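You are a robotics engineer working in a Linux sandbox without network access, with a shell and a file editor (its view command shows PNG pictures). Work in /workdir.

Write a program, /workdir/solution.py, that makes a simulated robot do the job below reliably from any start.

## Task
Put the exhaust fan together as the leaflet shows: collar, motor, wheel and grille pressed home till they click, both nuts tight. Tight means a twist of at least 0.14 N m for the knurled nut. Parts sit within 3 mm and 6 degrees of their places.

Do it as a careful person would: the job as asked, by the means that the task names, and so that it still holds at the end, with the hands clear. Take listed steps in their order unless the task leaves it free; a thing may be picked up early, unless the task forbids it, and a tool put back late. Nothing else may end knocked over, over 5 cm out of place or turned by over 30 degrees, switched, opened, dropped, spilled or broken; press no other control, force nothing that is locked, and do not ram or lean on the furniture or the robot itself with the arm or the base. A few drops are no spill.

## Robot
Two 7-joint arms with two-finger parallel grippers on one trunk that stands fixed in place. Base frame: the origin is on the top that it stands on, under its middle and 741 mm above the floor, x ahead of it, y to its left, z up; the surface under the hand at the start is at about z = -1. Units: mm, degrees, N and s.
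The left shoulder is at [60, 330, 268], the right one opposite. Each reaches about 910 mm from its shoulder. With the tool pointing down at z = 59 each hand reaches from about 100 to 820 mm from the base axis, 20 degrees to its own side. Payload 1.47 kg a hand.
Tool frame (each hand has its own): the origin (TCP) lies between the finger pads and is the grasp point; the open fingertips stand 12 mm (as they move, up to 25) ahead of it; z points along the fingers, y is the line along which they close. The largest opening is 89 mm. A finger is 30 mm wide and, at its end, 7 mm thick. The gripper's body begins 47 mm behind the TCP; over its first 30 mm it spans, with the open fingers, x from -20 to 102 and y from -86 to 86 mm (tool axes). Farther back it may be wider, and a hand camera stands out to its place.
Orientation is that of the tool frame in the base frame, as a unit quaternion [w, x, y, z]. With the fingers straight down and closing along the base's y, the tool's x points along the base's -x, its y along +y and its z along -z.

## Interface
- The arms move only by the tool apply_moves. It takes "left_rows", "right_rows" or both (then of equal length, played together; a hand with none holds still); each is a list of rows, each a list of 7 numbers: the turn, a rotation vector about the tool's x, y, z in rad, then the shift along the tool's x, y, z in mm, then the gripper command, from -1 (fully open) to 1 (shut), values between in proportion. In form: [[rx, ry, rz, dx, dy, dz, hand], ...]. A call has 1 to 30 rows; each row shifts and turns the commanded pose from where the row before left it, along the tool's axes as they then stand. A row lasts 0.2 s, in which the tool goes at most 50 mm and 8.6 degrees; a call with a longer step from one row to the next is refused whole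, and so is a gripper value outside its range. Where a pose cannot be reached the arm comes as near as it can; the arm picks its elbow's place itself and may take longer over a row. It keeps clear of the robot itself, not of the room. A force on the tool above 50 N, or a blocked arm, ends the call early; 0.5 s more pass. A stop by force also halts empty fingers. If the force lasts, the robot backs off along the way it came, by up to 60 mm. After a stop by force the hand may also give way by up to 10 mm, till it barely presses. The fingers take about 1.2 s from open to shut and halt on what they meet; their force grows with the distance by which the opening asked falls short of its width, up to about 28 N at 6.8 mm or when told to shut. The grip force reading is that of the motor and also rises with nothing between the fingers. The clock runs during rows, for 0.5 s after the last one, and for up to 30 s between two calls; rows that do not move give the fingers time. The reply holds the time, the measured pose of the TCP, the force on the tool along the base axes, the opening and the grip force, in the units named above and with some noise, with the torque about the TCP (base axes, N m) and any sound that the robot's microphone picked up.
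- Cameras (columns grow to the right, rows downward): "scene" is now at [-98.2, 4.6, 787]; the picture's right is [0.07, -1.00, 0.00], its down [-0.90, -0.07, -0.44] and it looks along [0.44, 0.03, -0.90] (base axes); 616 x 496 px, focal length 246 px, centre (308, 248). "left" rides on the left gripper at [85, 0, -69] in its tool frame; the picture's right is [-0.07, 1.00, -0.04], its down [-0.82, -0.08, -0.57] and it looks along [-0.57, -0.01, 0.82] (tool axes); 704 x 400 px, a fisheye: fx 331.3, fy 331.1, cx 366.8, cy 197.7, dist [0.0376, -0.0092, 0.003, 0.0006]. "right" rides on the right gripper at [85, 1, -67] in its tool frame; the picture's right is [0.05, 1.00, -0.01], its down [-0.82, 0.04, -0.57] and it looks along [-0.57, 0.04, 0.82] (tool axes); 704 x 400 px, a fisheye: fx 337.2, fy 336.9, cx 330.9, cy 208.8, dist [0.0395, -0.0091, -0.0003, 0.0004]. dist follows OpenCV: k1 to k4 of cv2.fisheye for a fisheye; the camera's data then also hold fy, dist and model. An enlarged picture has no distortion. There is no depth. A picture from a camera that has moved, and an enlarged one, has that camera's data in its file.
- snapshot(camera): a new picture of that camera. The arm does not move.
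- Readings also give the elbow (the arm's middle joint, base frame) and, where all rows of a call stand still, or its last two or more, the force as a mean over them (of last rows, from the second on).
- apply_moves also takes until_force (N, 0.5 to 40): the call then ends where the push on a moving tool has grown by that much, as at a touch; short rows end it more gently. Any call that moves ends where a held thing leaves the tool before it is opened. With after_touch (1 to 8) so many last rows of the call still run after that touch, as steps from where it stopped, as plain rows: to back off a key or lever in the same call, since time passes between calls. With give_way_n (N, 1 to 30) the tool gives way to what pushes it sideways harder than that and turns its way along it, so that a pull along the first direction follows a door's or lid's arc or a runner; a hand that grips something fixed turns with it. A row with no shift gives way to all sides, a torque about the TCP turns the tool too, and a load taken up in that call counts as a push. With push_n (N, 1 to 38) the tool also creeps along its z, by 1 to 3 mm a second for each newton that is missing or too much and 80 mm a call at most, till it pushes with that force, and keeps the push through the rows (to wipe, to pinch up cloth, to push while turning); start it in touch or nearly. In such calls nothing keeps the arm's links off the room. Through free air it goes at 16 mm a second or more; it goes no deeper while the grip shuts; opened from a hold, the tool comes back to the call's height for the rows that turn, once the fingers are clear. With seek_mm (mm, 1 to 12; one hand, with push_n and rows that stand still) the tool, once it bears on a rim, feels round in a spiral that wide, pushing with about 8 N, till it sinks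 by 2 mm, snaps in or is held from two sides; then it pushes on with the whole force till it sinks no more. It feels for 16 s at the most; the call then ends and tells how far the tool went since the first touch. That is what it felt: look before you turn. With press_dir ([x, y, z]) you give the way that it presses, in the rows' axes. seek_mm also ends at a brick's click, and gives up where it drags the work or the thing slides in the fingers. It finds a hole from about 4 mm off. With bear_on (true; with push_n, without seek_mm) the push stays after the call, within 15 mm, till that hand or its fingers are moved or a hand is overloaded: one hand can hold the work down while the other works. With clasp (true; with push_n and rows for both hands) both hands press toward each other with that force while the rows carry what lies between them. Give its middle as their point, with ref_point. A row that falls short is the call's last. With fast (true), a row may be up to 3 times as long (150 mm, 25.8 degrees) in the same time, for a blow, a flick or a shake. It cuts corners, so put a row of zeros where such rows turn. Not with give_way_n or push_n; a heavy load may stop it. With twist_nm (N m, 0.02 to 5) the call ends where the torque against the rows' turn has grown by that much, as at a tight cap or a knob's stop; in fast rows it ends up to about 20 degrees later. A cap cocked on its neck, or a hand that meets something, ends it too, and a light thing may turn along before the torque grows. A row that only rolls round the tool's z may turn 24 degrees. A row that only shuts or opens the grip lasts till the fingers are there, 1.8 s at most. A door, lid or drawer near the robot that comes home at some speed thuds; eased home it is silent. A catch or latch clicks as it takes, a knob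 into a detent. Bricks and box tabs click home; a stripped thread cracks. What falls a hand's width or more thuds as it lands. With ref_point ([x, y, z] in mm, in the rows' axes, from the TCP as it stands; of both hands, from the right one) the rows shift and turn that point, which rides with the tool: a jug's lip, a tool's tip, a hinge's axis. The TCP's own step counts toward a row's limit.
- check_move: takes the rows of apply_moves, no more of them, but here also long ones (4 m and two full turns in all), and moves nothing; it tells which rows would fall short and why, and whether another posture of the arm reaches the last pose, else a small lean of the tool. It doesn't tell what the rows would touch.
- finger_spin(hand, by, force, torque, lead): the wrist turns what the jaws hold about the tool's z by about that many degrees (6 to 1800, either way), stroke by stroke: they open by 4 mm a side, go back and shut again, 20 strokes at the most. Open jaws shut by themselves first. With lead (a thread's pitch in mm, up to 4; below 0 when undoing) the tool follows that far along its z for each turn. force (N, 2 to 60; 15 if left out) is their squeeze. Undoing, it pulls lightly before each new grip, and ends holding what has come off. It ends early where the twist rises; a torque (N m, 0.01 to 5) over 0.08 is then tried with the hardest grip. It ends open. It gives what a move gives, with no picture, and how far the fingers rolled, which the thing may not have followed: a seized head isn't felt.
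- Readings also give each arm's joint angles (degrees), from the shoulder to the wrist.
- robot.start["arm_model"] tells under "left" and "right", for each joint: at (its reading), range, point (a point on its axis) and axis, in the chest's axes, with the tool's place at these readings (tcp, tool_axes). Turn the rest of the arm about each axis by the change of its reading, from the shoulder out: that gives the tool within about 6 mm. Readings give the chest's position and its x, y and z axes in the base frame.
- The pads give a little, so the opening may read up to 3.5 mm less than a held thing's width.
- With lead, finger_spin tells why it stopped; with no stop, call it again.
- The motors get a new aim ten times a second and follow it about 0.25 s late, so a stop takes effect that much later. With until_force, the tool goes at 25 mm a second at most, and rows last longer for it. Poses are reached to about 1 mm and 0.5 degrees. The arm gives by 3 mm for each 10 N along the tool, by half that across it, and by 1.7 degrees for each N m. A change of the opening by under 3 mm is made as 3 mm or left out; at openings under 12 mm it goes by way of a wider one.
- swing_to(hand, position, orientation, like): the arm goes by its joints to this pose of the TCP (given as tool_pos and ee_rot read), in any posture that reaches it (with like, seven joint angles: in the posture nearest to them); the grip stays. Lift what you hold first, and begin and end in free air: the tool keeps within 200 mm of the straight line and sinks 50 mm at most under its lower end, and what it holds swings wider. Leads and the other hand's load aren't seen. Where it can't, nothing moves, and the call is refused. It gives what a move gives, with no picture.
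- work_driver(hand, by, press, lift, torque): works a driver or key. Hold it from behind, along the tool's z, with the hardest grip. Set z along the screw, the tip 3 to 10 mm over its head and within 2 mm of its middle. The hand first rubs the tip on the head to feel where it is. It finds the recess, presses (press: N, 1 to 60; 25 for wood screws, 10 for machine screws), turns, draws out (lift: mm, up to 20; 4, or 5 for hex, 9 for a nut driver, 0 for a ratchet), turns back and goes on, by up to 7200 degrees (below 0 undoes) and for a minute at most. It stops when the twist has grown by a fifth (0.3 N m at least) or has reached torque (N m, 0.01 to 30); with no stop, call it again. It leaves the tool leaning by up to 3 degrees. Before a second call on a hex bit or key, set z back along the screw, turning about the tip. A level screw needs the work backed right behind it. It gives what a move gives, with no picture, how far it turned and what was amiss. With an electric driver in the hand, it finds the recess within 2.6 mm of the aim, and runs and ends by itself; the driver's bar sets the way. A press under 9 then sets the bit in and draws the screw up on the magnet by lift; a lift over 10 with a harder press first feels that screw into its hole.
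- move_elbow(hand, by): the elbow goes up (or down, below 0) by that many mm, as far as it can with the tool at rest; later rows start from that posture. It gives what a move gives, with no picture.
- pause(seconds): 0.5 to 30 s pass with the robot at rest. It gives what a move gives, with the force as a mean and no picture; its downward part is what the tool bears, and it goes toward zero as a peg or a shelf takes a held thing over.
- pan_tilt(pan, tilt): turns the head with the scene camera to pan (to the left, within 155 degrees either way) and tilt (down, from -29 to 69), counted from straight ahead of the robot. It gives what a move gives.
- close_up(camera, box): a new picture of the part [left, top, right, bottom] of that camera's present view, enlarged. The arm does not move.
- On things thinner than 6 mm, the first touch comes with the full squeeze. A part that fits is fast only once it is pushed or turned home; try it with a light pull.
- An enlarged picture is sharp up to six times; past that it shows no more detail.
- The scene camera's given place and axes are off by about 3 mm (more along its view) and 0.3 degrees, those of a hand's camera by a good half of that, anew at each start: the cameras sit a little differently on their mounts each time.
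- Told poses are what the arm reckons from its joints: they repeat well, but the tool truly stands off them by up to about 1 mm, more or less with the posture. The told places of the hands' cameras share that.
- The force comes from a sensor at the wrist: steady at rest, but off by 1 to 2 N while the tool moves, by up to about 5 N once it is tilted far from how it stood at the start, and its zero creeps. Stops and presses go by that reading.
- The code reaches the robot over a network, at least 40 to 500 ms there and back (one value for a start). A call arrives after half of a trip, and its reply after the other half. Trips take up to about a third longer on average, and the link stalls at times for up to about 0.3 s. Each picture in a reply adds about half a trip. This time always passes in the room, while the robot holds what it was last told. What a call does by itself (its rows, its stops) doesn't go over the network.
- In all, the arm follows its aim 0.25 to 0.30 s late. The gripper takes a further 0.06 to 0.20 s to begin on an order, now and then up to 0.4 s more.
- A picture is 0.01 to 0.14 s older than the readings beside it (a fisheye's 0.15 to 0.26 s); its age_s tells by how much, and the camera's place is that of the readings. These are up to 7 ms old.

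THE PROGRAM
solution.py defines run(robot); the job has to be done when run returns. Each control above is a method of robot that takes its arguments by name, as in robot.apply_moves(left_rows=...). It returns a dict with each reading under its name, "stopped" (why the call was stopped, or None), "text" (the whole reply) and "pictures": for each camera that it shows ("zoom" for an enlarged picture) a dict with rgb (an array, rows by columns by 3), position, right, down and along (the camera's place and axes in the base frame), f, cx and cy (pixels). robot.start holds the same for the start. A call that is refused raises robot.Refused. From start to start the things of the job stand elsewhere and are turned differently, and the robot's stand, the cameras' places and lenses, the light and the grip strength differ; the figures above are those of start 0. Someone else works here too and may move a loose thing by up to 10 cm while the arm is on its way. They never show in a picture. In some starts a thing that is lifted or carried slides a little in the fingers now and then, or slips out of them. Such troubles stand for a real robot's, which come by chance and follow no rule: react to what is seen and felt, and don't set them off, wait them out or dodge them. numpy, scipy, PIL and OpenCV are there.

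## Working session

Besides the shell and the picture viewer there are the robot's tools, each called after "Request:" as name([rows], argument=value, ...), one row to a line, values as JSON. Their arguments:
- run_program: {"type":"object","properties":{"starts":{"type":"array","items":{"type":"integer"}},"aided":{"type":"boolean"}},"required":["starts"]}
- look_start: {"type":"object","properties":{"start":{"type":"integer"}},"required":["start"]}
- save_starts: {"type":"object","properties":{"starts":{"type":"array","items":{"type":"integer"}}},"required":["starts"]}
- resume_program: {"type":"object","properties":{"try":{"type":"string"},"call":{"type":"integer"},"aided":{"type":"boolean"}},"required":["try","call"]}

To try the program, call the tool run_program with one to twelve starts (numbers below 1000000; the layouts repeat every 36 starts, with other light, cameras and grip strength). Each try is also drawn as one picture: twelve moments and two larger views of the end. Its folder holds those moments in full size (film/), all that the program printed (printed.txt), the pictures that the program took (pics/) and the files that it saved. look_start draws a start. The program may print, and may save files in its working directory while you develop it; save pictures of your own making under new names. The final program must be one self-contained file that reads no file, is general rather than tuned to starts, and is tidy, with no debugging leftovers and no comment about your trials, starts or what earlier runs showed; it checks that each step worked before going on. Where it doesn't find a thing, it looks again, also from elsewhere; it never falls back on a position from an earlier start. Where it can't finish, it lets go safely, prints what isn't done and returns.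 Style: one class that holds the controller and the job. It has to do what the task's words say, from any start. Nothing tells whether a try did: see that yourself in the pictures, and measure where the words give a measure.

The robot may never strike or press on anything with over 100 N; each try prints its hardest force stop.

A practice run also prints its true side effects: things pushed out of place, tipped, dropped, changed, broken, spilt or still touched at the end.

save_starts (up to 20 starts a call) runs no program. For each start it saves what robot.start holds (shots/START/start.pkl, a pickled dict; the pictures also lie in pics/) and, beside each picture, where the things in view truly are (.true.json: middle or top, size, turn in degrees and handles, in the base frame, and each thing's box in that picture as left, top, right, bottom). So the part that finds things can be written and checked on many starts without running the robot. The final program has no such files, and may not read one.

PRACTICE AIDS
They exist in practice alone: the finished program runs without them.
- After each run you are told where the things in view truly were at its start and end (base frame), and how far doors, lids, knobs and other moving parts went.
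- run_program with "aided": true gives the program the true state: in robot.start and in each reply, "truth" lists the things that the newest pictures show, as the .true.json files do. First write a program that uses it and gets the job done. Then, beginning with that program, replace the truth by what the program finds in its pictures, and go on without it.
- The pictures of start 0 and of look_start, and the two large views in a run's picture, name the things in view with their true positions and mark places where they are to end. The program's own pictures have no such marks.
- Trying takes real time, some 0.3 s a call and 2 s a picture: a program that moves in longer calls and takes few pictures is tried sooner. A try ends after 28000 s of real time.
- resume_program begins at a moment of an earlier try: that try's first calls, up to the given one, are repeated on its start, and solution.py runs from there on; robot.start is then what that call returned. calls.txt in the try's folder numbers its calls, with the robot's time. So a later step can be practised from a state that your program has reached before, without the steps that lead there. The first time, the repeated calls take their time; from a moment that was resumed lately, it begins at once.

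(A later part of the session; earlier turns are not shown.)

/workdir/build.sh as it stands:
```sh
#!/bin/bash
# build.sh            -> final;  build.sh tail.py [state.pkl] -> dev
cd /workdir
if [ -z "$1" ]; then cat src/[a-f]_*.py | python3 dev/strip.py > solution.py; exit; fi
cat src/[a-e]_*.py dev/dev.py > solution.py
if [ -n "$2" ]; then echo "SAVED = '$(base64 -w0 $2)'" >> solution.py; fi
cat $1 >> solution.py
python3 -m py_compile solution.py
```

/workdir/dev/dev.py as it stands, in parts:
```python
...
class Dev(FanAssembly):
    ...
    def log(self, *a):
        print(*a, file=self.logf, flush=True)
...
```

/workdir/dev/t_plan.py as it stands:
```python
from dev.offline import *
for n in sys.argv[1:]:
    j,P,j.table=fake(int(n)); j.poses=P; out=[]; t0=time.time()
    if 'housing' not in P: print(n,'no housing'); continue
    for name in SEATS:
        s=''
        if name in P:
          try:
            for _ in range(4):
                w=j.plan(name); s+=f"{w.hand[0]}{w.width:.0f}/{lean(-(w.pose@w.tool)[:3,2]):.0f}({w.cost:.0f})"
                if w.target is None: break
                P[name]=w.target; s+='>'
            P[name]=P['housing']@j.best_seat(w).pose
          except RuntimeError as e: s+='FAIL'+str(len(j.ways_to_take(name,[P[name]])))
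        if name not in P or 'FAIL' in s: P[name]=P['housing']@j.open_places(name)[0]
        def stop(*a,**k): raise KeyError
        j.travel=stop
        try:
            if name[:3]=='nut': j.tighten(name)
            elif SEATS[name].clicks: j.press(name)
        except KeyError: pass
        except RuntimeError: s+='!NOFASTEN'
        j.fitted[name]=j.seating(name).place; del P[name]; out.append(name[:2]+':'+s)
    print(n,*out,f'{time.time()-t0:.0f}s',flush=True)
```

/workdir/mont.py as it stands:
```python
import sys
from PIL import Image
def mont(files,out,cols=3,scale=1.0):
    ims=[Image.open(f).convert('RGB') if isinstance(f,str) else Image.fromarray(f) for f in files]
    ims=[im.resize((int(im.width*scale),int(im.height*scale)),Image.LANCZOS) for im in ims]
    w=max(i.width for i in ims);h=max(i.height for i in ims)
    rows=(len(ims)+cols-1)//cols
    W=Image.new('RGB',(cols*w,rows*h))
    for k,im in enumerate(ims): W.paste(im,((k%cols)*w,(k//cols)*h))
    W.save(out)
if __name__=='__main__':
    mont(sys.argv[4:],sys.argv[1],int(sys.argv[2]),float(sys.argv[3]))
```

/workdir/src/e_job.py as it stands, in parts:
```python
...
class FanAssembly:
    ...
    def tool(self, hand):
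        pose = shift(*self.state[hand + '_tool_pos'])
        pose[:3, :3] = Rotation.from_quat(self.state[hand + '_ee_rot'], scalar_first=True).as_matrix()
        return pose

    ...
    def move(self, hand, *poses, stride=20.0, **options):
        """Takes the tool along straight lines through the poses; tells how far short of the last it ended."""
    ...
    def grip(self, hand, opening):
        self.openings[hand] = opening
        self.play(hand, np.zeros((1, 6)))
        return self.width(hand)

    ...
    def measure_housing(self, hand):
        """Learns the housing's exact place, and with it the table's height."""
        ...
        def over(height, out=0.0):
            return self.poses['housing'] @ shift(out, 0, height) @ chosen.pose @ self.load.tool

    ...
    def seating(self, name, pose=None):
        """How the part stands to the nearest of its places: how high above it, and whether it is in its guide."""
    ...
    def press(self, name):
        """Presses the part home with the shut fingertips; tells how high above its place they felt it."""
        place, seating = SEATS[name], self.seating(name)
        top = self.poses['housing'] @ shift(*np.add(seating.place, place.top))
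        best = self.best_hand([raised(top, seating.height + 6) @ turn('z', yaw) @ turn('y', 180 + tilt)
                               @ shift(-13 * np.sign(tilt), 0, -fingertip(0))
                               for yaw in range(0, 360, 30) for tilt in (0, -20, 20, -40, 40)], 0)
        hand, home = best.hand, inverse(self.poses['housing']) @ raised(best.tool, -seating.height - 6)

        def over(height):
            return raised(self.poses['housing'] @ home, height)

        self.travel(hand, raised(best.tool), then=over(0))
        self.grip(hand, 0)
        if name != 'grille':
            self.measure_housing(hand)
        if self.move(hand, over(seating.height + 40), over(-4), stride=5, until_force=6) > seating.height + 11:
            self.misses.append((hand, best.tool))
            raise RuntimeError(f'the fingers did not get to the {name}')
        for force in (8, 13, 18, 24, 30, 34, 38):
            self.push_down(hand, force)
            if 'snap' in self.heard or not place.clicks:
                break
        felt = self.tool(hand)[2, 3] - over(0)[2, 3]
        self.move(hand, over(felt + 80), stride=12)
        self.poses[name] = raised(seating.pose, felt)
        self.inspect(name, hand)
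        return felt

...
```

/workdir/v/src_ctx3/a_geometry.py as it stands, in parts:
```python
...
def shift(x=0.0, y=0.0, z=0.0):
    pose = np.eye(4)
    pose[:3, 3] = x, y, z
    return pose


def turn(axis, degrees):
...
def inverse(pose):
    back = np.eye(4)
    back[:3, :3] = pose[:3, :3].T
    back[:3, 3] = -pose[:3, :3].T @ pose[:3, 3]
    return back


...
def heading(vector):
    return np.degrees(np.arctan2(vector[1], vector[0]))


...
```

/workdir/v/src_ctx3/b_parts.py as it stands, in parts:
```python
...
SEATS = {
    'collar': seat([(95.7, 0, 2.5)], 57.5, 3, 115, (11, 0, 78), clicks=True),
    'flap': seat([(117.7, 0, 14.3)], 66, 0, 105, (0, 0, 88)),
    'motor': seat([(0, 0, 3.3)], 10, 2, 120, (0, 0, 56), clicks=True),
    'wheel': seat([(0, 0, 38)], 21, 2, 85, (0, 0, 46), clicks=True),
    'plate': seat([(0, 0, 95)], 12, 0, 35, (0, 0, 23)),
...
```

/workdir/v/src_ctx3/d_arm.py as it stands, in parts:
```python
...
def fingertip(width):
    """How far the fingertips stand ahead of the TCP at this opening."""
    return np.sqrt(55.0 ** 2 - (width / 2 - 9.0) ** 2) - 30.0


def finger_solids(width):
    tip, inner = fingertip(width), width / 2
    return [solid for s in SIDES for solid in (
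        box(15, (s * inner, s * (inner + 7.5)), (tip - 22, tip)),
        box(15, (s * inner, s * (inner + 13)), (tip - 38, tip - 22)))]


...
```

```bash
cd /workdir; ./lg 023_start5 | awk '/collar_2/{exit} {print}' | grep -v search | tail -n +12;  ./lg 023_start9 | awk '/collar_1/{exit} {print}' | grep -v search | tail -n +12; grep -B3 -A2 "50 N\|above" runs/023_start5/log.txt | cut -c1-250
```

```text
46 113.5 apply l [324.8,492.8,106.6] F[-0.3,-0.2,0.2] T[0.04,-0.05,-0.02] w22.0/0.0 uf6 
 load collar 0.78/0.78 [269.22 38.09 116.09] d [ 0.14 -0.15 -0.66 0.11 0.15 0.12] o005_collar.jpg
 measure housing 0.70/0.57 [368.3 33.43 -1.52] d [ 1.23 0.44 -1.08 0.01 -0.06 0.17] o006_housing.jpg
55 127.7 apply l [227.0,38.2,180.0] F[0.0,-0.2,-0.6] T[0.04,0.0,0.0] w8.8/28.3 uf6 
 load collar 0.77/0.76 [268.73 36.62 72.42] d [ 0.21 -0.22 -0.17 -0.05 -0.03 0.02] o007_collar.jpg
58 134.3 apply l [231.3,38.6,110.9] F[-0.1,-0.1,0.5] T[-0.03,-0.06,-0.01] w8.8/27.6 uf4 stopped in row 22 (left hand): TOUCH
 left [-0.25 -1.28 2.38 -0.45 0.08 -0.01]
 left [-0.25 -1.28 2.38 -0.45 0.08 -0.01]
 left [-0.25 -1.28 2.38 -0.45 0.08 -0.01]
 measure housing 0.72/0.59 [368.41 33.79 -1.55] d [-0.1 -0.37 -0.03 0.02 -0.07 -0.07] o008_housing.jpg
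 measure collar 0.77/0.88 [272.89 37.38 3.31] d [ 0.03 0.86 0. 0.53 -0.05 -0.02] o009_collar.jpg
 measure housing 0.72/0.61 [368.17 33.62 -1.47] d [ 0.24 0.18 0.08 0.01 -0.02 -0.03] o010_housing.jpg
69 149.3 apply l [262.1,37.0,110.7] F[-0.5,0.3,1.2] T[0.02,-0.04,-0.01] w0.0/21.2 uf6 stopped in row 18 (left hand): TOUCH
70 151.3 apply l [261.9,37.3,110.6] F[-1.97,0.84,7.09] T[0.02,-0.07,0.02] w0.0/21.1 {'push_n': 8} 
71 153.2 apply l [261.8,37.3,110.6] F[-4.21,3.25,12.88] T[0.04,-0.15,0.03] w0.0/21.1 {'push_n': 13} 
72 155.1 apply l [261.8,37.3,110.6] F[-5.68,5.21,17.39] T[0.03,-0.12,0.03] w0.0/21.0 {'push_n': 18} 
73 157.0 apply l [262.6,36.5,110.5] F[-5.79,7.9,23.41] T[0.12,-0.22,0.05] w0.0/20.6 {'push_n': 24} 
74 158.9 apply l [263.5,35.2,110.6] F[-6.14,8.42,29.01] T[0.1,-0.25,0.08] w0.0/20.6 {'push_n': 30} 
75 160.8 apply l [263.5,35.2,110.5] F[-7.72,10.12,34.24] T[0.13,-0.27,0.09] w0.0/20.4 {'push_n': 34} 
76 162.8 apply l [263.5,35.2,110.5] F[-9.05,11.89,38.24] T[0.16,-0.31,0.08] w0.0/20.8 {'push_n': 38} 
 measure housing 0.72/0.58 [369.63 31.78 -1.36] d [-1.53 1.79 0.11 0.02 -0.01 0.25] o011_housing.jpg
 measure collar 0.57/0.88 [273.68 35.21 3.18] d [-0.98 2.19 -4.93 0.03 -0.46 0.46] o012_collar.jpg
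 REL collar 7.1 [ 0.32 -0.13 1.9 -0.01 -0.42 0.24]
 TROUBLE the collar is not down in its place
 cpu 53
82 171.9 apply l [261.5,40.2,242.6] F[-0.2,-0.1,0.1] T[0.02,-0.04,-0.01] w0.0/20.9 uf15 
== state 82 collar_1
 measure housing 0.78/0.69 [370.83 32.25 -0.4 ] d [-1.18 -0.51 0.96 -0.03 0.06 -0.14] o013_housing.jpg
 measure collar 0.79/0.60 [274.39 35.77 2.19] d [-0.7 -0.58 -0.98 0.14 -0.46 -0.12] o014_collar.jpg
 measure housing 0.77/0.65 [370.38 33.02 -0.37] d [ 0.48 -0.75 0.03 -0.05 0.08 0.04] o015_housing.jpg
101 195.1 apply l [263.5,37.5,110.9] F[0.1,0.3,0.9] T[0.01,-0.04,0.0] w0.0/0.1 uf6 stops so far: 1, the hardest at 50 N stopped in row 17 (left hand): the force on the to
102 196.9 apply l [263.9,37.3,110.8] F[-2.27,3.22,7.65] T[0.07,-0.09,0.04] w0.0/0.1 {'push_n': 8} stops so far: 1, the hardest at 50 N
103 198.8 apply l [264.5,37.0,110.5] F[-2.62,5.39,12.5] T[0.12,-0.2,0.05] w0.0/0.0 {'push_n': 13} stops so far: 1, the hardest at 50 N
104 200.8 apply l [265.6,35.6,110.6] F[-2.5,5.66,16.84] T[0.02,-0.25,0.09] w0.0/0.0 {'push_n': 18} stops so far: 1, the hardest at 50 N
105 202.7 apply l [265.9,35.6,110.5] F[-4.62,7.37,23.7] T[0.1,-0.26,0.1] w0.0/0.1 {'push_n': 24} stops so far: 1, the hardest at 50 N
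106 204.6 apply l [265.8,35.6,110.4] F[-5.22,10.05,29.6] T[0.14,-0.34,0.09] w0.0/0.1 {'push_n': 30} stops so far: 1, the hardest at 50 N
107 206.4 apply l [265.8,35.6,110.4] F[-6.22,11.88,34.01] T[0.15,-0.38,0.1] w0.0/0.0 {'push_n': 34} stops so far: 1, the hardest at 50 N
108 208.4 apply l [265.8,35.6,110.4] F[-7.54,13.48,37.79] T[0.19,-0.37,0.11] w0.0/0.0 {'push_n': 38} stops so far: 1, the hardest at 50 N
109 210.9 apply l [263.1,38.0,172.7] F[-0.1,0.3,0.1] T[-0.04,-0.02,-0.01] w0.0/0.0 stops so far: 1, the hardest at 50 N
110 212.0 pause l [263.1,38.0,172.5] F[-0.18,0.25,0.08] T[-0.01,-0.03,-0.01] w0.0/0.0 {'seconds': 0.5} stops so far: 1, the hardest at 50 N
 measure housing 0.76/0.63 [370.61 32.44 -0.52] d [-0.25 0.57 -0.15 -0.04 0.05 0.14] o016_housing.jpg
112 213.5 pause l [263.1,38.0,172.5] F[-0.17,0.27,0.11] T[-0.04,-0.04,-0.01] w0.0/0.1 {'seconds': 0.5} stops so far: 1, the hardest at 50 N
 measure collar 0.62/0.85 [273.79 35.84 2.64] d [ 1.41 -0.02 -5.62 -0.19 -1.27 0.29] o017_collar.jpg
 REL collar 6.1 [ 1.18 -0.13 0.83 -0.1 -1.4 0.12]
 TROUBLE the collar is not down in its place
 cpu 56
114 217.7 apply l [263.5,38.3,242.8] F[0.1,-0.1,-0.1] T[0.02,0.02,-0.02] w0.0/0.1 uf15 stops so far: 1, the hardest at 50 N
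46 129.4 apply l [286.8,215.8,99.7] F[0.0,0.1,0.0] T[-0.02,0.01,0.0] w21.8/0.1 uf6 
 load collar 0.78/0.92 [360.98 -60. 102.34] d [ 0.54 0.25 -7.71 0.05 -0.04 -0.08] o005_collar.jpg
 measure housing 0.79/0.47 [ 374.28 -159.8 -7.84] d [-0.54 -0.76 -0.52 0. -0.01 -0.21] o006_housing.jpg
55 146.0 apply l [357.6,-19.6,180.3] F[0.0,0.1,-0.6] T[-0.01,0.0,0.0] w8.9/28.1 uf6 
 load collar 0.76/0.92 [362.41 -60.71 65.96] d [-0.03 0.47 0. 0.02 0.09 -0.09] o007_collar.jpg
58 153.4 apply l [359.2,-23.1,110.8] F[-0.2,0.5,0.8] T[0.03,0.04,-0.01] w8.9/28.0 uf4 stopped in row 22 (left hand): TOUCH
 left [-0.11 0.04 1.85 0.22 0.27 -0.22]
 left [-0.11 0.04 1.85 0.22 0.27 -0.22]
 left [-0.11 0.04 1.85 0.22 0.27 -0.22]
 measure housing 0.80/0.56 [ 374.48 -159.66 -7.72] d [ 0.12 -0.21 0.12 0. -0.03 -0.05] o008_housing.jpg
 measure collar 0.72/0.86 [363.64 -64.73 -3.38] d [ 0.07 -0.57 0.12 -0.49 -0.12 0.16] o009_collar.jpg
 measure housing 0.80/0.57 [ 374.48 -159.72 -7.86] d [-0.06 0.01 -0.14 -0.01 -0.04 -0.09] o010_housing.jpg
69 171.0 apply l [362.7,-53.6,103.9] F[-0.2,0.3,0.9] T[-0.01,-0.02,0.0] w0.0/20.9 uf6 stopped in row 18 (left hand): TOUCH
70 173.1 apply l [362.8,-54.0,103.8] F[-1.4,2.14,7.39] T[-0.1,-0.02,-0.01] w0.0/21.0 {'push_n': 8} 
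71 175.2 apply l [362.8,-53.9,103.8] F[-2.96,4.32,12.49] T[-0.1,-0.01,-0.01] w0.0/21.1 {'push_n': 13} 
72 177.3 apply l [362.8,-53.9,103.8] F[-4.84,6.78,17.36] T[-0.15,0.01,-0.03] w0.0/21.7 {'push_n': 18} 
73 179.5 apply l [363.7,-55.7,103.8] F[-5.82,7.98,22.88] T[-0.16,0.01,-0.07] w0.0/20.4 {'push_n': 24} 
74 181.6 apply l [364.7,-57.0,103.6] F[-6.38,8.53,29.36] T[-0.19,0.04,-0.05] w0.0/21.1 {'push_n': 30} 
75 183.8 apply l [364.8,-57.0,103.6] F[-7.79,10.01,33.93] T[-0.21,0.05,-0.06] w0.0/20.8 {'push_n': 34} 
76 185.8 apply l [364.8,-57.0,103.6] F[-9.39,12.08,38.21] T[-0.22,0.07,-0.07] w0.0/20.7 {'push_n': 38} 
 measure housing 0.77/0.57 [ 375.94 -162.4 -7.81] d [-2.83 -1.15 0.05 -0.02 0.02 0. ] o011_housing.jpg
 measure collar 0.65/0.87 [365.38 -67.3 -3.62] d [-2.91 -1.66 -5.03 -0.32 0.02 0.08] o012_collar.jpg
 REL collar 6.6 [-0.01 -0.39 1.62 -0.29 0.03 0.16]
 TROUBLE the collar is not down in its place
 cpu 55
82 196.5 apply l [360.8,-51.6,231.4] F[-0.2,0.0,0.0] T[-0.01,-0.03,-0.01] w0.0/21.1 uf15 
97 188.7 swing l [264.2,36.3,180.6] q[51,-18,4,144,2,55,142] dq4 w0.0/21.2  
98 189.6 apply l [264.1,36.4,180.5] F[-0.04,-0.05,0.4] T[0.02,-0.02,-0.02] w0.0/21.0  
   measure housing 0.77/0.65 [370.38  33.02  -0.37] d [ 0.48 -0.75  0.03 -0.05  0.08  0.04] o015_housing.jpg
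101 195.1 apply l [263.5,37.5,110.9] F[0.1,0.3,0.9] T[0.01,-0.04,0.0] w0.0/0.1 {'until_force': 6} stops so far: 1, the hardest at 50 N stopped in row 17 (left hand): the force on the tool passed its limit at 50 N (the readings are from after the stop
102 196.9 apply l [263.9,37.3,110.8] F[-2.27,3.22,7.65] T[0.07,-0.09,0.04] w0.0/0.1 {'push_n': 8, 'press_dir': [0.002723874701763719, -0.005707737444077574, 0.9999800009199578]} stops so far: 1, the hardest at 50 N
103 198.8 apply l [264.5,37.0,110.5] F[-2.62,5.39,12.5] T[0.12,-0.2,0.05] w0.0/0.0 {'push_n': 13, 'press_dir': [0.0012940012940012941, -0.007094007094007093, 0.9999739999739996]} stops so far: 1, the hardest at 50 N
104 200.8 apply l [265.6,35.6,110.6] F[-2.5,5.66,16.84] T[0.02,-0.25,0.09] w0.0/0.0 {'push_n': 18, 'press_dir': [0.001197967654873319, -0.012749655759294501, 0.9999180022139403]} stops so far: 1, the hardest at 50 N
105 202.7 apply l [265.9,35.6,110.5] F[-4.62,7.37,23.7] T[0.1,-0.26,0.1] w0.0/0.1 {'push_n': 24, 'press_dir': [0.006805598469690286, -0.01567307528855797, 0.9998540086134913]} stops so far: 1, the hardest at 50 N
106 204.6 apply l [265.8,35.6,110.4] F[-5.22,10.05,29.6] T[0.14,-0.34,0.09] w0.0/0.1 {'push_n': 30, 'press_dir': [0.0067574391325519985, -0.018500464461449703, 0.9998060161006638]} stops so far: 1, the hardest at 50 N
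107 206.4 apply l [265.8,35.6,110.4] F[-6.22,11.88,34.01] T[0.15,-0.38,0.1] w0.0/0.0 {'push_n': 34, 'press_dir': [0.00809893094111577, -0.022764995020657267, 0.9997080385389127]} stops so far: 1, the hardest at 50 N
108 208.4 apply l [265.8,35.6,110.4] F[-7.54,13.48,37.79] T[0.19,-0.37,0.11] w0.0/0.0 {'push_n': 38, 'press_dir': [0.009488529277961916, -0.02420224865145903, 0.9996620523818809]} stops so far: 1, the hardest at 50 N
109 210.9 apply l [263.1,38.0,172.7] F[-0.1,0.3,0.1] T[-0.04,-0.02,-0.01] w0.0/0.0  stops so far: 1, the hardest at 50 N
110 212.0 pause l [263.1,38.0,172.5] F[-0.18,0.25,0.08] T[-0.01,-0.03,-0.01] w0.0/0.0 {'seconds': 0.5} stops so far: 1, the hardest at 50 N
   measure housing 0.76/0.63 [370.61  32.44  -0.52] d [-0.25  0.57 -0.15 -0.04  0.05  0.14] o016_housing.jpg
112 213.5 pause l [263.1,38.0,172.5] F[-0.17,0.27,0.11] T[-0.04,-0.04,-0.01] w0.0/0.1 {'seconds': 0.5} stops so far: 1, the hardest at 50 N
   measure collar 0.62/0.85 [273.79  35.84   2.64] d [ 1.41 -0.02 -5.62 -0.19 -1.27  0.29] o017_collar.jpg
   REL collar 6.1 [ 1.18 -0.13  0.83 -0.1  -1.4   0.12]
   TROUBLE the collar is not down in its place
   cpu 56
114 217.7 apply l [263.5,38.3,242.8] F[0.1,-0.1,-0.1] T[0.02,0.02,-0.02] w0.0/0.1 {'until_force': 15} stops so far: 1, the hardest at 50 N
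== state 114 collar_2
115 220.8 swing l [425.8,209.1,414.5] q[14,-15,3,102,2,94,70] dq0 w0.0/0.0  stops so far: 1, the hardest at 50 N
116 223.0 swing l [379.3,446.3,559.8] q[-19,-8,-1,68,0,121,0] dq1 w0.0/0.1  stops so far: 1, the hardest at 50 N
123 228.7 swing l [441.1,213.8,396.6] q[17,-14,0,104,0,90,42] dq1 w0.0/0.0  stops so far: 1, the hardest at 50 N
124 230.4 swing l [273.4,37.0,209.4] q[52,-19,2,140,1,60,83] dq2 w0.0/0.0  stops so far: 1, the hardest at 50 N
125 231.6 pause l [273.9,37.1,209.7] F[0.05,0.21,0.13] T[-0.01,-0.01,-0.01] w0.0/0.0 {'seconds': 0.5} stops so far: 1, the hardest at 50 N
   measure housing 0.81/0.68 [371.27  31.61  -0.12] d [-0.68  0.8   0.4  -0.02  0.04 -0.06] o018_housing.jpg
127 233.1 pause l [273.9,37.1,209.6] F[0.05,0.21,0.14] T[-0.01,0.0,-0.01] w0.0/0.0 {'seconds': 0.5} stops so far: 1, the hardest at 50 N
   measure collar 0.76/0.63 [274.66  34.91   2.24] d [-0.91  0.9  -0.37  0.27  0.32  0.06] o019_collar.jpg
129 236.4 swing l [264.3,34.8,180.6] q[52,-18,3,143,1,55,142] dq3 w0.0/0.1  stops so far: 1, the hardest at 50 N
130 237.3 apply l [264.3,34.8,180.6] F[0.06,0.23,0.07] T[-0.04,0.0,0.0] w0.0/0.1  stops so far: 1, the hardest at 50 N
131 238.4 pause l [264.3,34.8,180.6] F[0.1,0.22,0.09] T[-0.03,0.02,0.0] w0.0/0.0 {'seconds': 0.5} stops so far: 1, the hardest at 50 N
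   measure housing 0.79/0.64 [370.69  32.22  -0.39] d [ 0.6  -0.59 -0.27 -0.03  0.02  0.06] o020_housing.jpg
133 242.9 apply l [264.4,35.6,110.8] F[0.0,0.1,0.8] T[-0.01,-0.01,0.0] w0.0/0.0 {'until_force': 6} stops so far: 1, the hardest at 50 N stopped in row 17 (left hand): TOUCH
134 244.8 apply l [264.5,35.6,110.8] F[-1.09,3.37,7.59] T[0.06,-0.09,0.02] w0.0/0.1 {'push_n': 8, 'press_dir': [-0.0015340015340015345, -0.0070460070460070445, 0.9999739999739996]} stops so far: 1, the hardest at 50 N
135 246.7 apply l [264.7,35.6,110.7] F[-2.22,5.81,12.84] T[0.07,-0.13,0.05] w0.0/0.0 {'push_n': 13, 'press_dir': [-0.001629955991188238, -0.012701657055259507, 0.99991800221394]} stops so far: 1, the hardest at 50 N
136 248.6 apply l [265.0,35.6,110.5] F[-3.08,7.66,17.63] T[0.1,-0.18,0.07] w0.0/0.1 {'push_n': 18, 'press_dir': [-0.001629955991188238, -0.012701657055259507, 0.99991800221394]} stops so far: 1, the hardest at 50 N
137 250.5 apply l [266.3,34.4,110.1] F[-4.9,7.9,23.31] T[0.08,-0.23,0.1] w0.0/0.0 {'push_n': 24, 'press_dir': [-0.0002639968320380156, -0.016967796386443364, 0.9998560017279792]} stops so far: 1, the hardest at 50 N
138 252.4 apply l [266.3,34.4,110.1] F[-6.67,10.4,29.83] T[0.09,-0.26,0.09] w0.0/0.0 {'push_n': 30, 'press_dir': [0.005303596926633574, -0.022710274019174536, 0.9997280206704287]} stops so far: 1, the hardest at 50 N
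139 254.3 apply l [266.3,34.4,110.1] F[-8.05,12.36,34.08] T[0.13,-0.23,0.1] w0.0/0.1 {'push_n': 34, 'press_dir': [0.005303596926633574, -0.022710274019174536, 0.9997280206704287]} stops so far: 1, the hardest at 50 N
140 256.2 apply l [266.4,34.0,110.1] F[-6.98,13.92,37.42] T[0.12,-0.27,0.08] w0.0/0.0 {'push_n': 38, 'press_dir': [0.003867655778635704, -0.02410185493491079, 0.9997020265196396]} stops so far: 1, the hardest at 50 N
141 258.5 apply l [262.9,37.2,172.7] F[-0.4,0.3,0.0] T[-0.06,-0.05,0.0] w0.0/0.0  stops so far: 1, the hardest at 50 N
142 259.6 pause l [262.9,37.1,172.5] F[-0.35,0.32,-0.04] T[-0.06,-0.05,0.0] w0.0/0.1 {'seconds': 0.5} stops so far: 1, the hardest at 50 N
   measure housing 0.76/0.64 [371.39  31.23  -0.64] d [-0.74  0.97 -0.25 -0.03  0.    0.21] o021_housing.jpg
144 261.4 pause l [262.9,37.1,172.6] F[-0.34,0.35,-0.07] T[-0.06,-0.03,0.0] w0.0/0.1 {'seconds': 0.5} stops so far: 1, the hardest at 50 N
   measure collar 0.60/0.85 [274.55  34.14   2.61] d [ 1.05  0.84 -5.56 -0.13 -1.38  0.21] o022_collar.jpg
   REL collar 6.0 [ 1.17  0.    1.02 -0.07 -1.4  -0.06]
   TROUBLE the collar is not down in its place
   cpu 59
146 265.5 apply l [262.6,36.8,242.9] F[-0.2,0.4,0.0] T[-0.07,-0.04,0.0] w0.0/0.0 {'until_force': 15} stops so far: 1, the hardest at 50 N
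== state 146 collar_3
147 267.8 swing l [426.1,209.3,415.0] q[15,-15,2,102,1,94,70] dq0 w0.0/0.0  stops so far: 1, the hardest at 50 N
148 270.1 swing l [379.3,446.7,560.2] q[-20,-9,0,68,0,120,0] dq1 w0.0/0.2  stops so far: 1, the hardest at 50 N
155 274.6 swing l [441.7,212.4,397.2] q[16,-14,1,103,0,90,42] dq1 w0.0/0.0  stops so far: 1, the hardest at 50 N
156 276.3 swing l [274.1,33.6,210.4] q[52,-19,3,139,1,60,84] dq3 w0.0/0.1  stops so far: 1, the hardest at 50 N
157 277.4 pause l [274.5,33.6,210.8] F[-0.12,0.16,0.23] T[-0.05,-0.06,0.0] w0.0/0.0 {'seconds': 0.5} stops so far: 1, the hardest at 50 N
   measure housing 0.81/0.69 [372.27  30.62  -0.07] d [-0.89  0.58  0.57 -0.01  0.03 -0.06] o023_housing.jpg
159 279.0 pause l [274.5,33.6,210.8] F[-0.09,0.17,0.21] T[-0.03,-0.02,0.0] w0.0/0.1 {'seconds': 0.5} stops so far: 1, the hardest at 50 N
   measure collar 0.79/0.60 [275.58  33.52   2.46] d [-1.04  0.59 -0.13  0.37  0.24  0.33] o024_collar.jpg
161 281.5 swing l [265.4,33.5,180.9] q[52,-18,4,143,1,55,143] dq4 w0.0/0.1  stops so far: 1, the hardest at 50 N
162 282.4 apply l [265.5,33.5,181.1] F[-0.21,0.46,0.13] T[-0.05,-0.01,0.0] w0.0/0.1  stops so far: 1, the hardest at 50 N
163 283.6 pause l [265.5,33.5,181.0] F[-0.25,0.43,0.12] T[-0.08,-0.04,0.0] w0.0/0.0 {'seconds': 0.5} stops so far: 1, the hardest at 50 N
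   measure housing 0.78/0.65 [371.57  31.26  -0.48] d [ 0.72 -0.62 -0.41 -0.02 -0.    0.08] o025_housing.jpg
165 288.1 apply l [264.9,34.4,110.7] F[-0.2,0.3,0.9] T[-0.05,-0.06,0.0] w0.0/0.0 {'until_force': 6} stops so far: 1, the hardest at 50 N stopped in row 17 (left hand): TOUCH
166 290.0 apply l [265.0,34.3,110.6] F[-1.24,3.8,7.52] T[-0.02,-0.13,0.04] w0.0/0.0 {'push_n': 8, 'press_dir': [0.0013541313507410223, -0.004262413454105049, 0.999989999029906]} stops so far: 1, the hardest at 50 N
167 291.9 apply l [265.2,34.2,110.5] F[-2.5,6.27,12.76] T[0.06,-0.18,0.09] w0.0/0.0 {'push_n': 13, 'press_dir': [0.0027082220742100853, -0.008524699025320076, 0.999959996719731]} stops so far: 1, the hardest at 50 N
168 293.8 apply l [265.9,33.6,110.5] F[-3.23,7.48,17.41] T[0.06,-0.21,0.09] w0.0/0.0 {'push_n': 18, 'press_dir': [0.004080387636825499, -0.012781214215350455, 0.9999099914491875]} stops so far: 1, the hardest at 50 N
169 295.7 apply l [266.2,33.5,110.5] F[-4.37,9.5,23.58] T[0.06,-0.27,0.1] w0.0/0.1 {'push_n': 24, 'press_dir': [0.005440326419585176, -0.017041022461347685, 0.999839990399424]} stops so far: 1, the hardest at 50 N
170 297.6 apply l [267.0,32.8,110.5] F[-5.34,10.89,29.24] T[0.07,-0.35,0.19] w0.0/0.1 {'push_n': 30, 'press_dir': [0.0068362939606403045, -0.018472794330156195, 0.9998059916576413]} stops so far: 1, the hardest at 50 N
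171 299.5 apply l [267.0,32.8,110.5] F[-6.66,12.54,34.27] T[0.13,-0.37,0.2] w0.0/0.0 {'push_n': 34, 'press_dir': [0.0068100340501702486, -0.018482092410462052, 0.9998059990299951]} stops so far: 1, the hardest at 50 N
172 301.4 apply l [267.0,32.8,110.4] F[-8.0,14.13,37.87] T[0.15,-0.39,0.19] w0.0/0.0 {'push_n': 38, 'press_dir': [0.0068100340501702486, -0.018482092410462052, 0.9998059990299951]} stops so far: 1, the hardest at 50 N
173 303.7 apply l [263.5,35.6,173.1] F[-0.1,0.3,0.0] T[-0.05,-0.03,0.0] w0.0/0.1  stops so far: 1, the hardest at 50 N
174 304.8 pause l [263.5,35.6,172.9] F[-0.29,0.34,0.03] T[-0.07,-0.04,0.0] w0.0/0.1 {'seconds': 0.5} stops so far: 1, the hardest at 50 N
   measure housing 0.78/0.63 [372.1   29.99  -0.73] d [-0.57  1.26 -0.24 -0.02 -0.    0.17] o026_housing.jpg
176 306.4 pause l [263.5,35.6,172.9] F[-0.28,0.35,0.02] T[-0.04,-0.03,0.0] w0.0/0.1 {'seconds': 0.5} stops so far: 1, the hardest at 50 N
   measure collar 0.61/0.85 [275.35  32.54   2.41] d [ 1.25  1.11 -6.17 -0.01 -1.29  0.28] o027_collar.jpg
   REL collar 6.5 [ 1.08  0.03  0.95  0.02 -1.28  0.03]
   TROUBLE the collar is not down in its place
   cpu 62
178 310.5 apply l [264.0,35.6,242.9] F[-0.2,0.5,0.0] T[-0.07,-0.04,0.0] w0.0/0.1 {'until_force': 15} stops so far: 1, the hardest at 50 N
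== state 178 collar_4
179 312.8 swing l [427.5,209.2,414.8] q[15,-15,2,102,2,94,70] dq0 w0.0/0.0  stops so far: 1, the hardest at 50 N
180 315.1 swing l [379.8,447.2,560.6] q[-19,-8,-1,68,0,120,0] dq1 w0.0/0.0  stops so far: 1, the hardest at 50 N
187 320.1 swing l [443.9,212.1,397.0] q[16,-14,1,103,0,90,42] dq1 w0.0/0.0  stops so far: 1, the hardest at 50 N
188 321.8 swing l [274.9,32.1,210.3] q[52,-19,2,139,1,60,84] dq2 w0.0/0.1  stops so far: 1, the hardest at 50 N
189 322.9 pause l [275.1,32.2,210.3] F[-0.17,0.32,0.05] T[-0.05,-0.05,0.01] w0.0/0.0 {'seconds': 0.5} stops so far: 1, the hardest at 50 N
   measure housing 0.82/0.69 [372.88  29.35   0.05] d [-0.79  0.62  0.78 -0.    0.03 -0.07] o028_housing.jpg
191 324.5 pause l [275.1,32.2,210.3] F[-0.21,0.31,0.1] T[-0.04,-0.05,0.0] w0.0/0.1 {'seconds': 0.5} stops so far: 1, the hardest at 50 N
   measure collar 0.79/0.60 [276.23  31.89   2.56] d [-0.9   0.63  0.17  0.29  0.18  0.18] o029_collar.jpg
193 327.1 swing l [265.5,32.5,180.7] q[53,-18,2,143,0,55,143] dq2 w0.0/0.0  stops so far: 1, the hardest at 50 N
194 328.0 apply l [265.6,32.5,180.6] F[-0.18,0.48,0.13] T[-0.09,-0.03,0.01] w0.0/0.2  stops so far: 1, the hardest at 50 N
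195 329.2 pause l [265.7,32.5,180.6] F[-0.18,0.49,0.15] T[-0.07,-0.04,0.01] w0.0/0.0 {'seconds': 0.5} stops so far: 1, the hardest at 50 N
   measure housing 0.78/0.65 [372.19  29.9   -0.54] d [ 0.7  -0.53 -0.59 -0.01 -0.02  0.08] o030_housing.jpg
197 333.7 apply l [265.8,32.3,110.7] F[0.2,0.5,1.1] T[-0.05,-0.02,0.0] w0.0/0.1 {'until_force': 6} stops so far: 1, the hardest at 50 N stopped in row 17 (left hand): TOUCH
198 335.6 apply l [265.8,32.1,110.6] F[-0.67,3.24,7.25] T[-0.01,-0.13,0.03] w0.0/0.0 {'push_n': 8, 'press_dir': [-0.005713074057922889, -0.005601052997963617, 0.9999679939828687]} stops so far: 1, the hardest at 50 N
199 337.5 apply l [266.1,32.1,110.5] F[-2.22,5.69,12.98] T[0.04,-0.15,0.05] w0.0/0.1 {'push_n': 13, 'press_dir': [-0.0029125359066068156, -0.008457556190339022, 0.9999599926386453]} stops so far: 1, the hardest at 50 N
200 339.4 apply l [266.6,31.2,110.6] F[-3.12,7.37,17.51] T[0.04,-0.22,0.08] w0.0/0.1 {'push_n': 18, 'press_dir': [-0.0029245732163504052, -0.011290212881724819, 0.9999319866693872]} stops so far: 1, the hardest at 50 N
201 341.3 apply l [266.8,31.2,110.5] F[-3.72,8.93,23.5] T[0.07,-0.28,0.08] w0.0/0.0 {'push_n': 24, 'press_dir': [-0.0029485248374210623, -0.01411851309533097, 0.9998959814847043]} stops so far: 1, the hardest at 50 N
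202 343.2 apply l [267.7,30.4,110.5] F[-5.68,11.46,29.87] T[0.14,-0.3,0.11] w0.0/0.1 {'push_n': 30, 'press_dir': [-0.00013183586434888615, -0.01695888618669756, 0.9998561790570739]} stops so far: 1, the hardest at 50 N
203 345.1 apply l [267.7,30.4,110.5] F[-6.29,12.21,33.91] T[0.09,-0.29,0.1] w0.0/0.1 {'push_n': 34, 'press_dir': [0.0012483945645899372, -0.02120872557890553, 0.9997742902627222]} stops so far: 1, the hardest at 50 N
204 347.0 apply l [267.7,30.4,110.5] F[-7.0,14.04,37.96] T[0.1,-0.3,0.12] w0.0/0.0 {'push_n': 38, 'press_dir': [0.002636263626362637, -0.022650265026502654, 0.9997399739973998]} stops so far: 1, the hardest at 50 N
205 349.3 apply l [264.2,33.2,172.6] F[-0.2,0.2,0.0] T[-0.03,-0.04,0.0] w0.0/0.0  stops so far: 1, the hardest at 50 N
206 350.5 pause l [264.2,33.3,172.5] F[-0.07,0.25,0.05] T[-0.04,0.01,0.0] w0.0/0.1 {'seconds': 0.5} stops so far: 1, the hardest at 50 N
   measure housing 0.78/0.63 [372.59  29.06  -0.45] d [-0.42  0.83  0.1  -0.   -0.02  0.17] o031_housing.jpg
208 352.0 pause l [264.2,33.3,172.5] F[-0.11,0.26,0.04] T[-0.04,-0.03,0.0] w0.0/0.1 {'seconds': 0.5} stops so far: 1, the hardest at 50 N
   measure collar 0.62/0.85 [275.7   31.32   2.85] d [ 1.5   0.76 -5.99 -0.07 -1.47  0.14] o032_collar.jpg
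   REL collar 6.7 [ 1.2   0.04  1.1  -0.06 -1.43 -0.1 ]
```

```bash
cd /workdir && cat > lg <<'E'
#!/bin/bash
# lg run [width]: filtered log
cat runs/$1/log.txt | sed -E "s/stops so far: [0-9]+, the hardest at [0-9]+ N//; s/, 'press_dir[^]]*]//; s/\{'until_force': ([0-9]*)\}/uf\1/; s/  */ /g; s/ $//; s/ T\[[^]]*]//; s/stopped in row [0-9]+ \([a-z]+ hand\): //" | grep -vE "^[0-9]+ [0-9.]+ (swing|apply) .* w[-0-9./]+$" | grep -v "pause .*0.5}$" | grep -v "uf15$\|uf6$" | uniq | cut -c1-${2:-150}
E
ls runs/023_start5/film | head -20; python3 mont.py v/a.png 2 0.9 runs/023_start5/o010_housing.jpg runs/023_start5/o012_collar.jpg
```

```text
00_0s.png
01_16s.png
02_72s.png
03_95s.png
04_113s.png
05_136s.png
06_151s.png
07_182s.png
08_218s.png
09_256s.png
10_304s.png
11_352s.png
```

View /workdir/v/a.png

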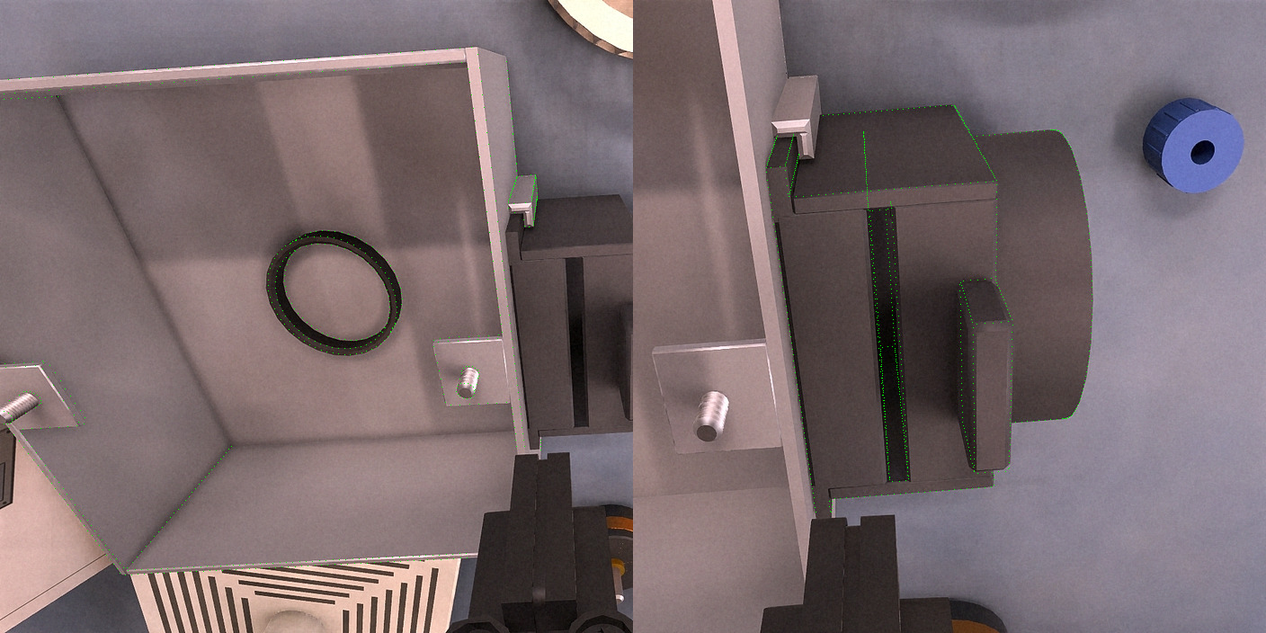

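```bash
cd /workdir && cat > dev/x6.py <<'E'
def run(robot):
    j=Dev(robot)
    try:
        h='left'
        j.grip(h,0)
        R=(inverse(j.poses['housing'])@j.tool(h)); yaw=round(heading(R[:3,0])/90)*90
        def T(x,y,z,yaw=yaw): return j.poses['housing']@shift(x,y,z+fingertip(0))@turn('z',yaw)@turn('x',180)
        for (x,y) in [(95+d,72) for d in (2,6,8,10,12,14,17,21,26)]+[(95+d,0) for d in (15,19,23)]:
            j.move(h,T(x,y,150))
            j.measure_housing(h)
            j.move(h,T(x,y,112))
            j.move(h,T(x,y,40),stride=3,until_force=3)
            r=(inverse(j.poses['housing'])@j.tool(h))[:3,3]
            H=j.poses['housing']
            j.move(h,T(x,y,150))
            j.measure_housing(h)
            print(x-95,y,'->',round(r[0]-95,1),'tips below wall top',round(95-r[2]+fingertip(0),1),'housing moved',(inverse(H)@j.poses['housing'])[:2,3])
    except Exception: print(traceback.format_exc())
E
./build.sh dev/x6.py runs/023_start5/state_082_collar_1.pkl; grep -n "^8[0-3]" runs/023_start5/calls.txt | cut -c1-100
```

```text
80:80 167.7 s pause
81:81 167.9 s close_up
82:82 171.9 s apply_moves
83:83 173.6 s swing_to
```

Request:
resume_program(try="023_start5", call=82)

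```text
start 5: the program ran to its end; ended at 308 s after 98 calls; force stops 0; side effects: none; picture: runs/024_start5/film.png
truly, at the start (base frame, mm): fan housing middle [364.0, 34.0, 52.0], turned 178.0 degrees; damper flap middle [235.0, -312.0, 51.0], turned -88.0 degrees; inlet plate middle [427.0, -253.0, 10.0], turned -90.0 degrees; duct collar middle [320.0, 482.0, 33.0], turned 72.0 degrees; fan motor middle [241.0, 225.0, 27.0], turned -109.0 degrees; blower wheel middle [204.0, -105.0, 22.0], turned 126.0 degrees; knurled nut middle [145.0, -246.0, 7.0], turned 14.0 degrees; knurled nut middle [159.0, 17.0, 7.0], turned 24.0 degrees; fan grille middle [458.0, 253.0, 27.0], turned -108.0 degrees; leaflet middle [652.0, -15.0, 132.0], turned -93.0 degrees; slotted block middle [235.0, -313.0, 17.0], turned -88.0 degrees
truly, at the end (base frame, mm): fan housing middle [367.0, 32.0, 52.0], turned 178.0 degrees; damper flap middle [235.0, -312.0, 51.0], turned -88.0 degrees; inlet plate middle [427.0, -253.0, 10.0], turned -90.0 degrees; duct collar middle [242.0, 35.0, 53.0], turned 179.0 degrees; fan motor middle [241.0, 225.0, 27.0], turned -109.0 degrees; blower wheel middle [204.0, -105.0, 22.0], turned 126.0 degrees; knurled nut middle [145.0, -246.0, 7.0], turned 14.0 degrees; knurled nut middle [159.0, 17.0, 7.0], turned 24.0 degrees; fan grille middle [458.0, 253.0, 27.0], turned -108.0 degrees; slotted block middle [235.0, -313.0, 17.0], turned -88.0 degrees; leaflet middle [652.0, -15.0, 132.0], turned -93.0 degrees
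2 72 -> 1.9 tips below wall top -0.6 housing moved [ 0.11 -0.  ]
6 72 -> 6.0 tips below wall top 1.5 housing moved [-0.14 -0.34]
8 72 -> 7.4 tips below wall top 7.4 housing moved [0.   0.11]
10 72 -> 9.3 tips below wall top 7.4 housing moved [0.   0.03]
12 72 -> 12.1 tips below wall top 7.4 housing moved [-0.16  0.18]
14 72 -> 13.1 tips below wall top 39.9 housing moved [-0.32  0.11]
17 72 -> 17.1 tips below wall top 44.2 housing moved [-0.23  0.15]
21 72 -> 21.0 tips below wall top 47.9 housing moved [-0.23  0.23]
26 72 -> 25.7 tips below wall top 52.9 housing moved [0.04 0.13]
15 0 -> 14.8 tips below wall top 12.3 housing moved [0.19 0.1 ]
19 0 -> 18.5 tips below wall top 12.3 housing moved [0.21 0.25]
23 0 -> 23.1 tips below wall top 12.3 housing moved [-0.04  0.16]
```

```bash
cd /workdir && python3 - <<'E'
from dev.ed import *
sub(A,"(s * inner, s * (inner + 7.5)), (tip - 22, tip))","(s * inner, s * (inner + 7)), (tip - 7.4, tip))")
sub(A,"(s * inner, s * (inner + 13)), (tip - 38, tip - 22))","(s * inner, s * (inner + 12.7)), (tip - 38, tip - 7.4))")
sub(B,"(11, 0, 78)","(18.7, 0, 78)")
sub(J,'''        if self.move(hand, over(seating.height + 40), over(-4), stride=5, until_force=6) > seating.height + 11:
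''','''        if (self.move(hand, over(seating.height + 40), over(seating.height + 10), until_force=6) > 3
                or self.move(hand, over(-4), stride=2.5, until_force=5) > seating.height + 11):
''')
sub('dev/t_plan.py',"elif SEATS[name].clicks: j.press(name)","else: j.press(name)")
E
export OMP_NUM_THREADS=1; (python3 -m dev.t_plan $(seq 0 2 35) > v/p0.txt 2>&1 &) ; timeout 570 python3 -m dev.t_plan $(seq 1 2 35) > v/p1.txt 2>&1; cat v/p0.txt v/p1.txt | sort -n
```

```text
0 co:r78/45(5)>r8/0(1) fl:r32/30(5) mo:l8/15(1) wh:l24/15(2) pl:l13/0(0) nu:l23/0(3) nu:r23/0(3) gr:l36/0(1) 29s
1 co:l78/15(12)>r78/30(5)>l8/0(2) fl:r32/15(5) mo:r8/15(1) wh:r24/30(3) pl:r13/0(1) nu:FAIL0 nu:r23/45(14) gr:l36/0(1) 59s
2 co:l78/30(4)>l8/0(1) fl:l32/30(5) mo:FAIL0 wh:r24/30(3) pl:r13/0(1) nu:l23/0(3) nu:r23/15(5) gr:l36/0(1) 39s
3 co:l78/30(5)>l8/15(2)!NOFASTEN fl:r8/15(5) mo:r8/15(1) wh:l24/0(2) pl:r13/0(1) nu:l23/0(3) nu:r23/0(3) gr:l36/0(1) 22s
4 co:l76/30(11)>l78/60(4)>l8/0(1) fl:r32/30(5) mo:r8/15(1) wh:l24/0(1) pl:l13/0(0) nu:l23/15(3) nu:l23/15(3) gr:l36/0(1) 40s
5 co:l78/30(4)>l8/0(0) fl:l8/15(6) mo:r8/15(1) wh:l24/0(1) pl:r13/0(0) nu:l23/30(5) nu:l23/0(5) gr:l36/0(1) 29s
6 co:r76/60(10) fl:r32/0(5) mo:l8/15(1) wh:l24/15(3) pl:r13/0(0) nu:l23/15(5) nu:r23/0(3) gr:r36/0(1) 39s
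7 co:r78/0(12)>r78/60(4)>l8/0(1) fl:l8/30(7) mo:l8/15(1) wh:l24/15(2) pl:r13/0(0) nu:r23/0(3) nu:l23/15(4) gr:r36/60(7) 63s
8 co:l78/15(7)>l78/45(6) fl:r32/15(5) mo:r8/15(2) wh:l24/0(1) pl:l13/0(0) nu:r23/15(4) nu:r23/15(4) gr:l36/0(1) 44s
9 co:r78/30(4)>r8/0(1) fl:r32/30(5) mo:l8/15(1) wh:l24/15(3) pl:r13/0(0) nu:r23/15(3) nu:r23/15(3) gr:l36/0(1) 34s
10 co:r78/30(11)>l8/15(2) fl:l32/15(5) mo:r8/15(1) wh:r24/15(2) pl:r13/0(1) nu:r23/0(3) nu:l23/0(3) gr:l36/0(1) 42s
11 co:r78/30(10)>r8/0(1) fl:r32/15(5) mo:r8/30(3)>l8/15(1) wh:l24/15(3) pl:r13/0(0) nu:l23/30(5) nu:l23/0(3) gr:l36/0(1) 37s
12 co:l76/60(15)>r78/60(7) fl:r32/0(5) mo:l8/15(1) wh:r24/0(1) pl:l13/0(0) nu:r23/0(3) nu:l23/0(3) gr:r36/30(2) 32s
13 co:l78/30(8) fl:r32/30(5) mo:l8/15(2) wh:r24/15(3) pl:r13/0(1) nu:r23/15(5) nu:r23/15(4) gr:l36/0(1) 23s
14 co:l78/30(6)>l8/15(1) fl:l32/0(5) mo:r8/45(4)>l8/15(1) wh:r24/15(2) pl:l13/0(1) nu:l23/0(6) nu:r23/15(5) gr:r36/15(2) 27s
15 co:r78/30(8)>l8/0(1) fl:r32/15(5) mo:r8/15(1) wh:l24/15(2) pl:l13/0(1) nu:r23/30(4) nu:l23/0(3) gr:l36/0(1) 41s
16 co:l78/0(7)>r78/45(6) fl:r32/0(5) mo:r8/15(2) wh:l24/30(3) pl:l13/0(1) nu:l23/0(3) nu:r23/0(3) gr:r36/60(7) 50s
17 co:l78/30(8) fl:r8/30(7) mo:r8/15(3) wh:r24/15(2) pl:l13/0(1) nu:l23/15(5) nu:r23/15(3) gr:l36/0(1) 36s
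18 co:l78/60(7) fl:l32/30(5) mo:l8/30(2)>l8/15(1) wh:r24/0(2) pl:r13/0(1) nu:l23/0(4) nu:l23/15(3) gr:l36/0(1) 20s
19 co:l76/30(10)>l78/45(7) fl:r32/15(5) mo:r8/15(3) wh:r24/0(1) pl:l13/0(0) nu:l23/45(13) nu:l23/0(3) gr:l36/0(1) 29s
20 co:l78/45(5)>r8/0(1) fl:r32/0(5) mo:l8/15(1) wh:r24/15(2) pl:r13/0(0) nu:r23/15(3) nu:l23/30(6) gr:l36/0(1) 31s
21 co:l78/15(7)>l78/45(6) fl:l32/30(5) mo:l8/15(1) wh:l24/15(2) pl:l13/0(0) nu:FAIL0 nu:r23/15(3) gr:l36/30(2) 38s
22 co:FAIL0!NOFASTEN fl:FAIL0!NOFASTEN mo:FAIL0!NOFASTEN wh:FAIL0!NOFASTEN pl:!NOFASTEN nu:FAIL0!NOFASTEN nu:FAIL0!NOFASTEN gr:FAIL0!NOFASTEN 1s
23 co:r78/30(6)>r8/0(1) fl:r8/15(6) mo:r8/15(1) wh:l24/15(2) pl:r13/0(1) nu:l23/15(4) nu:l23/15(3) gr:l36/0(1) 27s
24 co:r78/30(10)>l8/0(1) fl:r32/15(5) mo:l8/15(1) wh:r24/0(1) pl:r13/0(1) nu:l23/15(5) nu:l23/0(3) gr:r36/0(1) 40s
25 co:r76/45(10) fl:r32/0(5) mo:l8/15(3) wh:r24/15(2) pl:r13/0(1) nu:l23/0(3) nu:l23/30(7) gr:r36/0(1) 44s
26 co:r78/45(7) fl:r32/30(5) mo:l8/15(1) wh:l24/15(2) pl:r13/0(0) nu:r23/30(5) nu:l23/0(3) gr:r36/0(1) 14s
27 co:r78/45(10)>l8/0(1) fl:r8/30(7) mo:l8/15(6) wh:l24/15(2) pl:r13/0(0) nu:l23/0(3) nu:l23/0(3) gr:l36/0(1) 49s
28 co:r78/60(4)>r8/0(1) fl:r8/30(6) mo:r8/15(1) wh:l24/0(1) pl:r13/0(1) nu:l23/15(5) nu:FAIL0 gr:l36/0(1) 32s
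29 co:r78/30(4)>r8/0(1) fl:r32/0(5) mo:l8/15(1) wh:l24/15(2) pl:l13/0(0) nu:l23/0(3) nu:r23/0(3) gr:r36/30(2) 31s
30 co:l78/0(8)>l78/60(4)>l8/0(0) fl:l8/0(5) mo:r8/15(1) wh:l24/15(3) pl:r13/0(1) nu:l23/0(3) nu:r23/0(3) gr:l36/0(1) 34s
32 co:l78/45(9) fl:r32/30(5) mo:r53/15(3)>r8/15(1) wh:r24/0(1) pl:l13/0(0) nu:r23/30(4) nu:r23/15(4) gr:l36/0(1) 31s
34 co:l76/60(9) fl:l8/15(5) mo:r8/15(1) wh:r24/0(1) pl:l13/0(0) nu:l23/0(3) nu:l23/0(3) gr:r36/30(2) 13s
```

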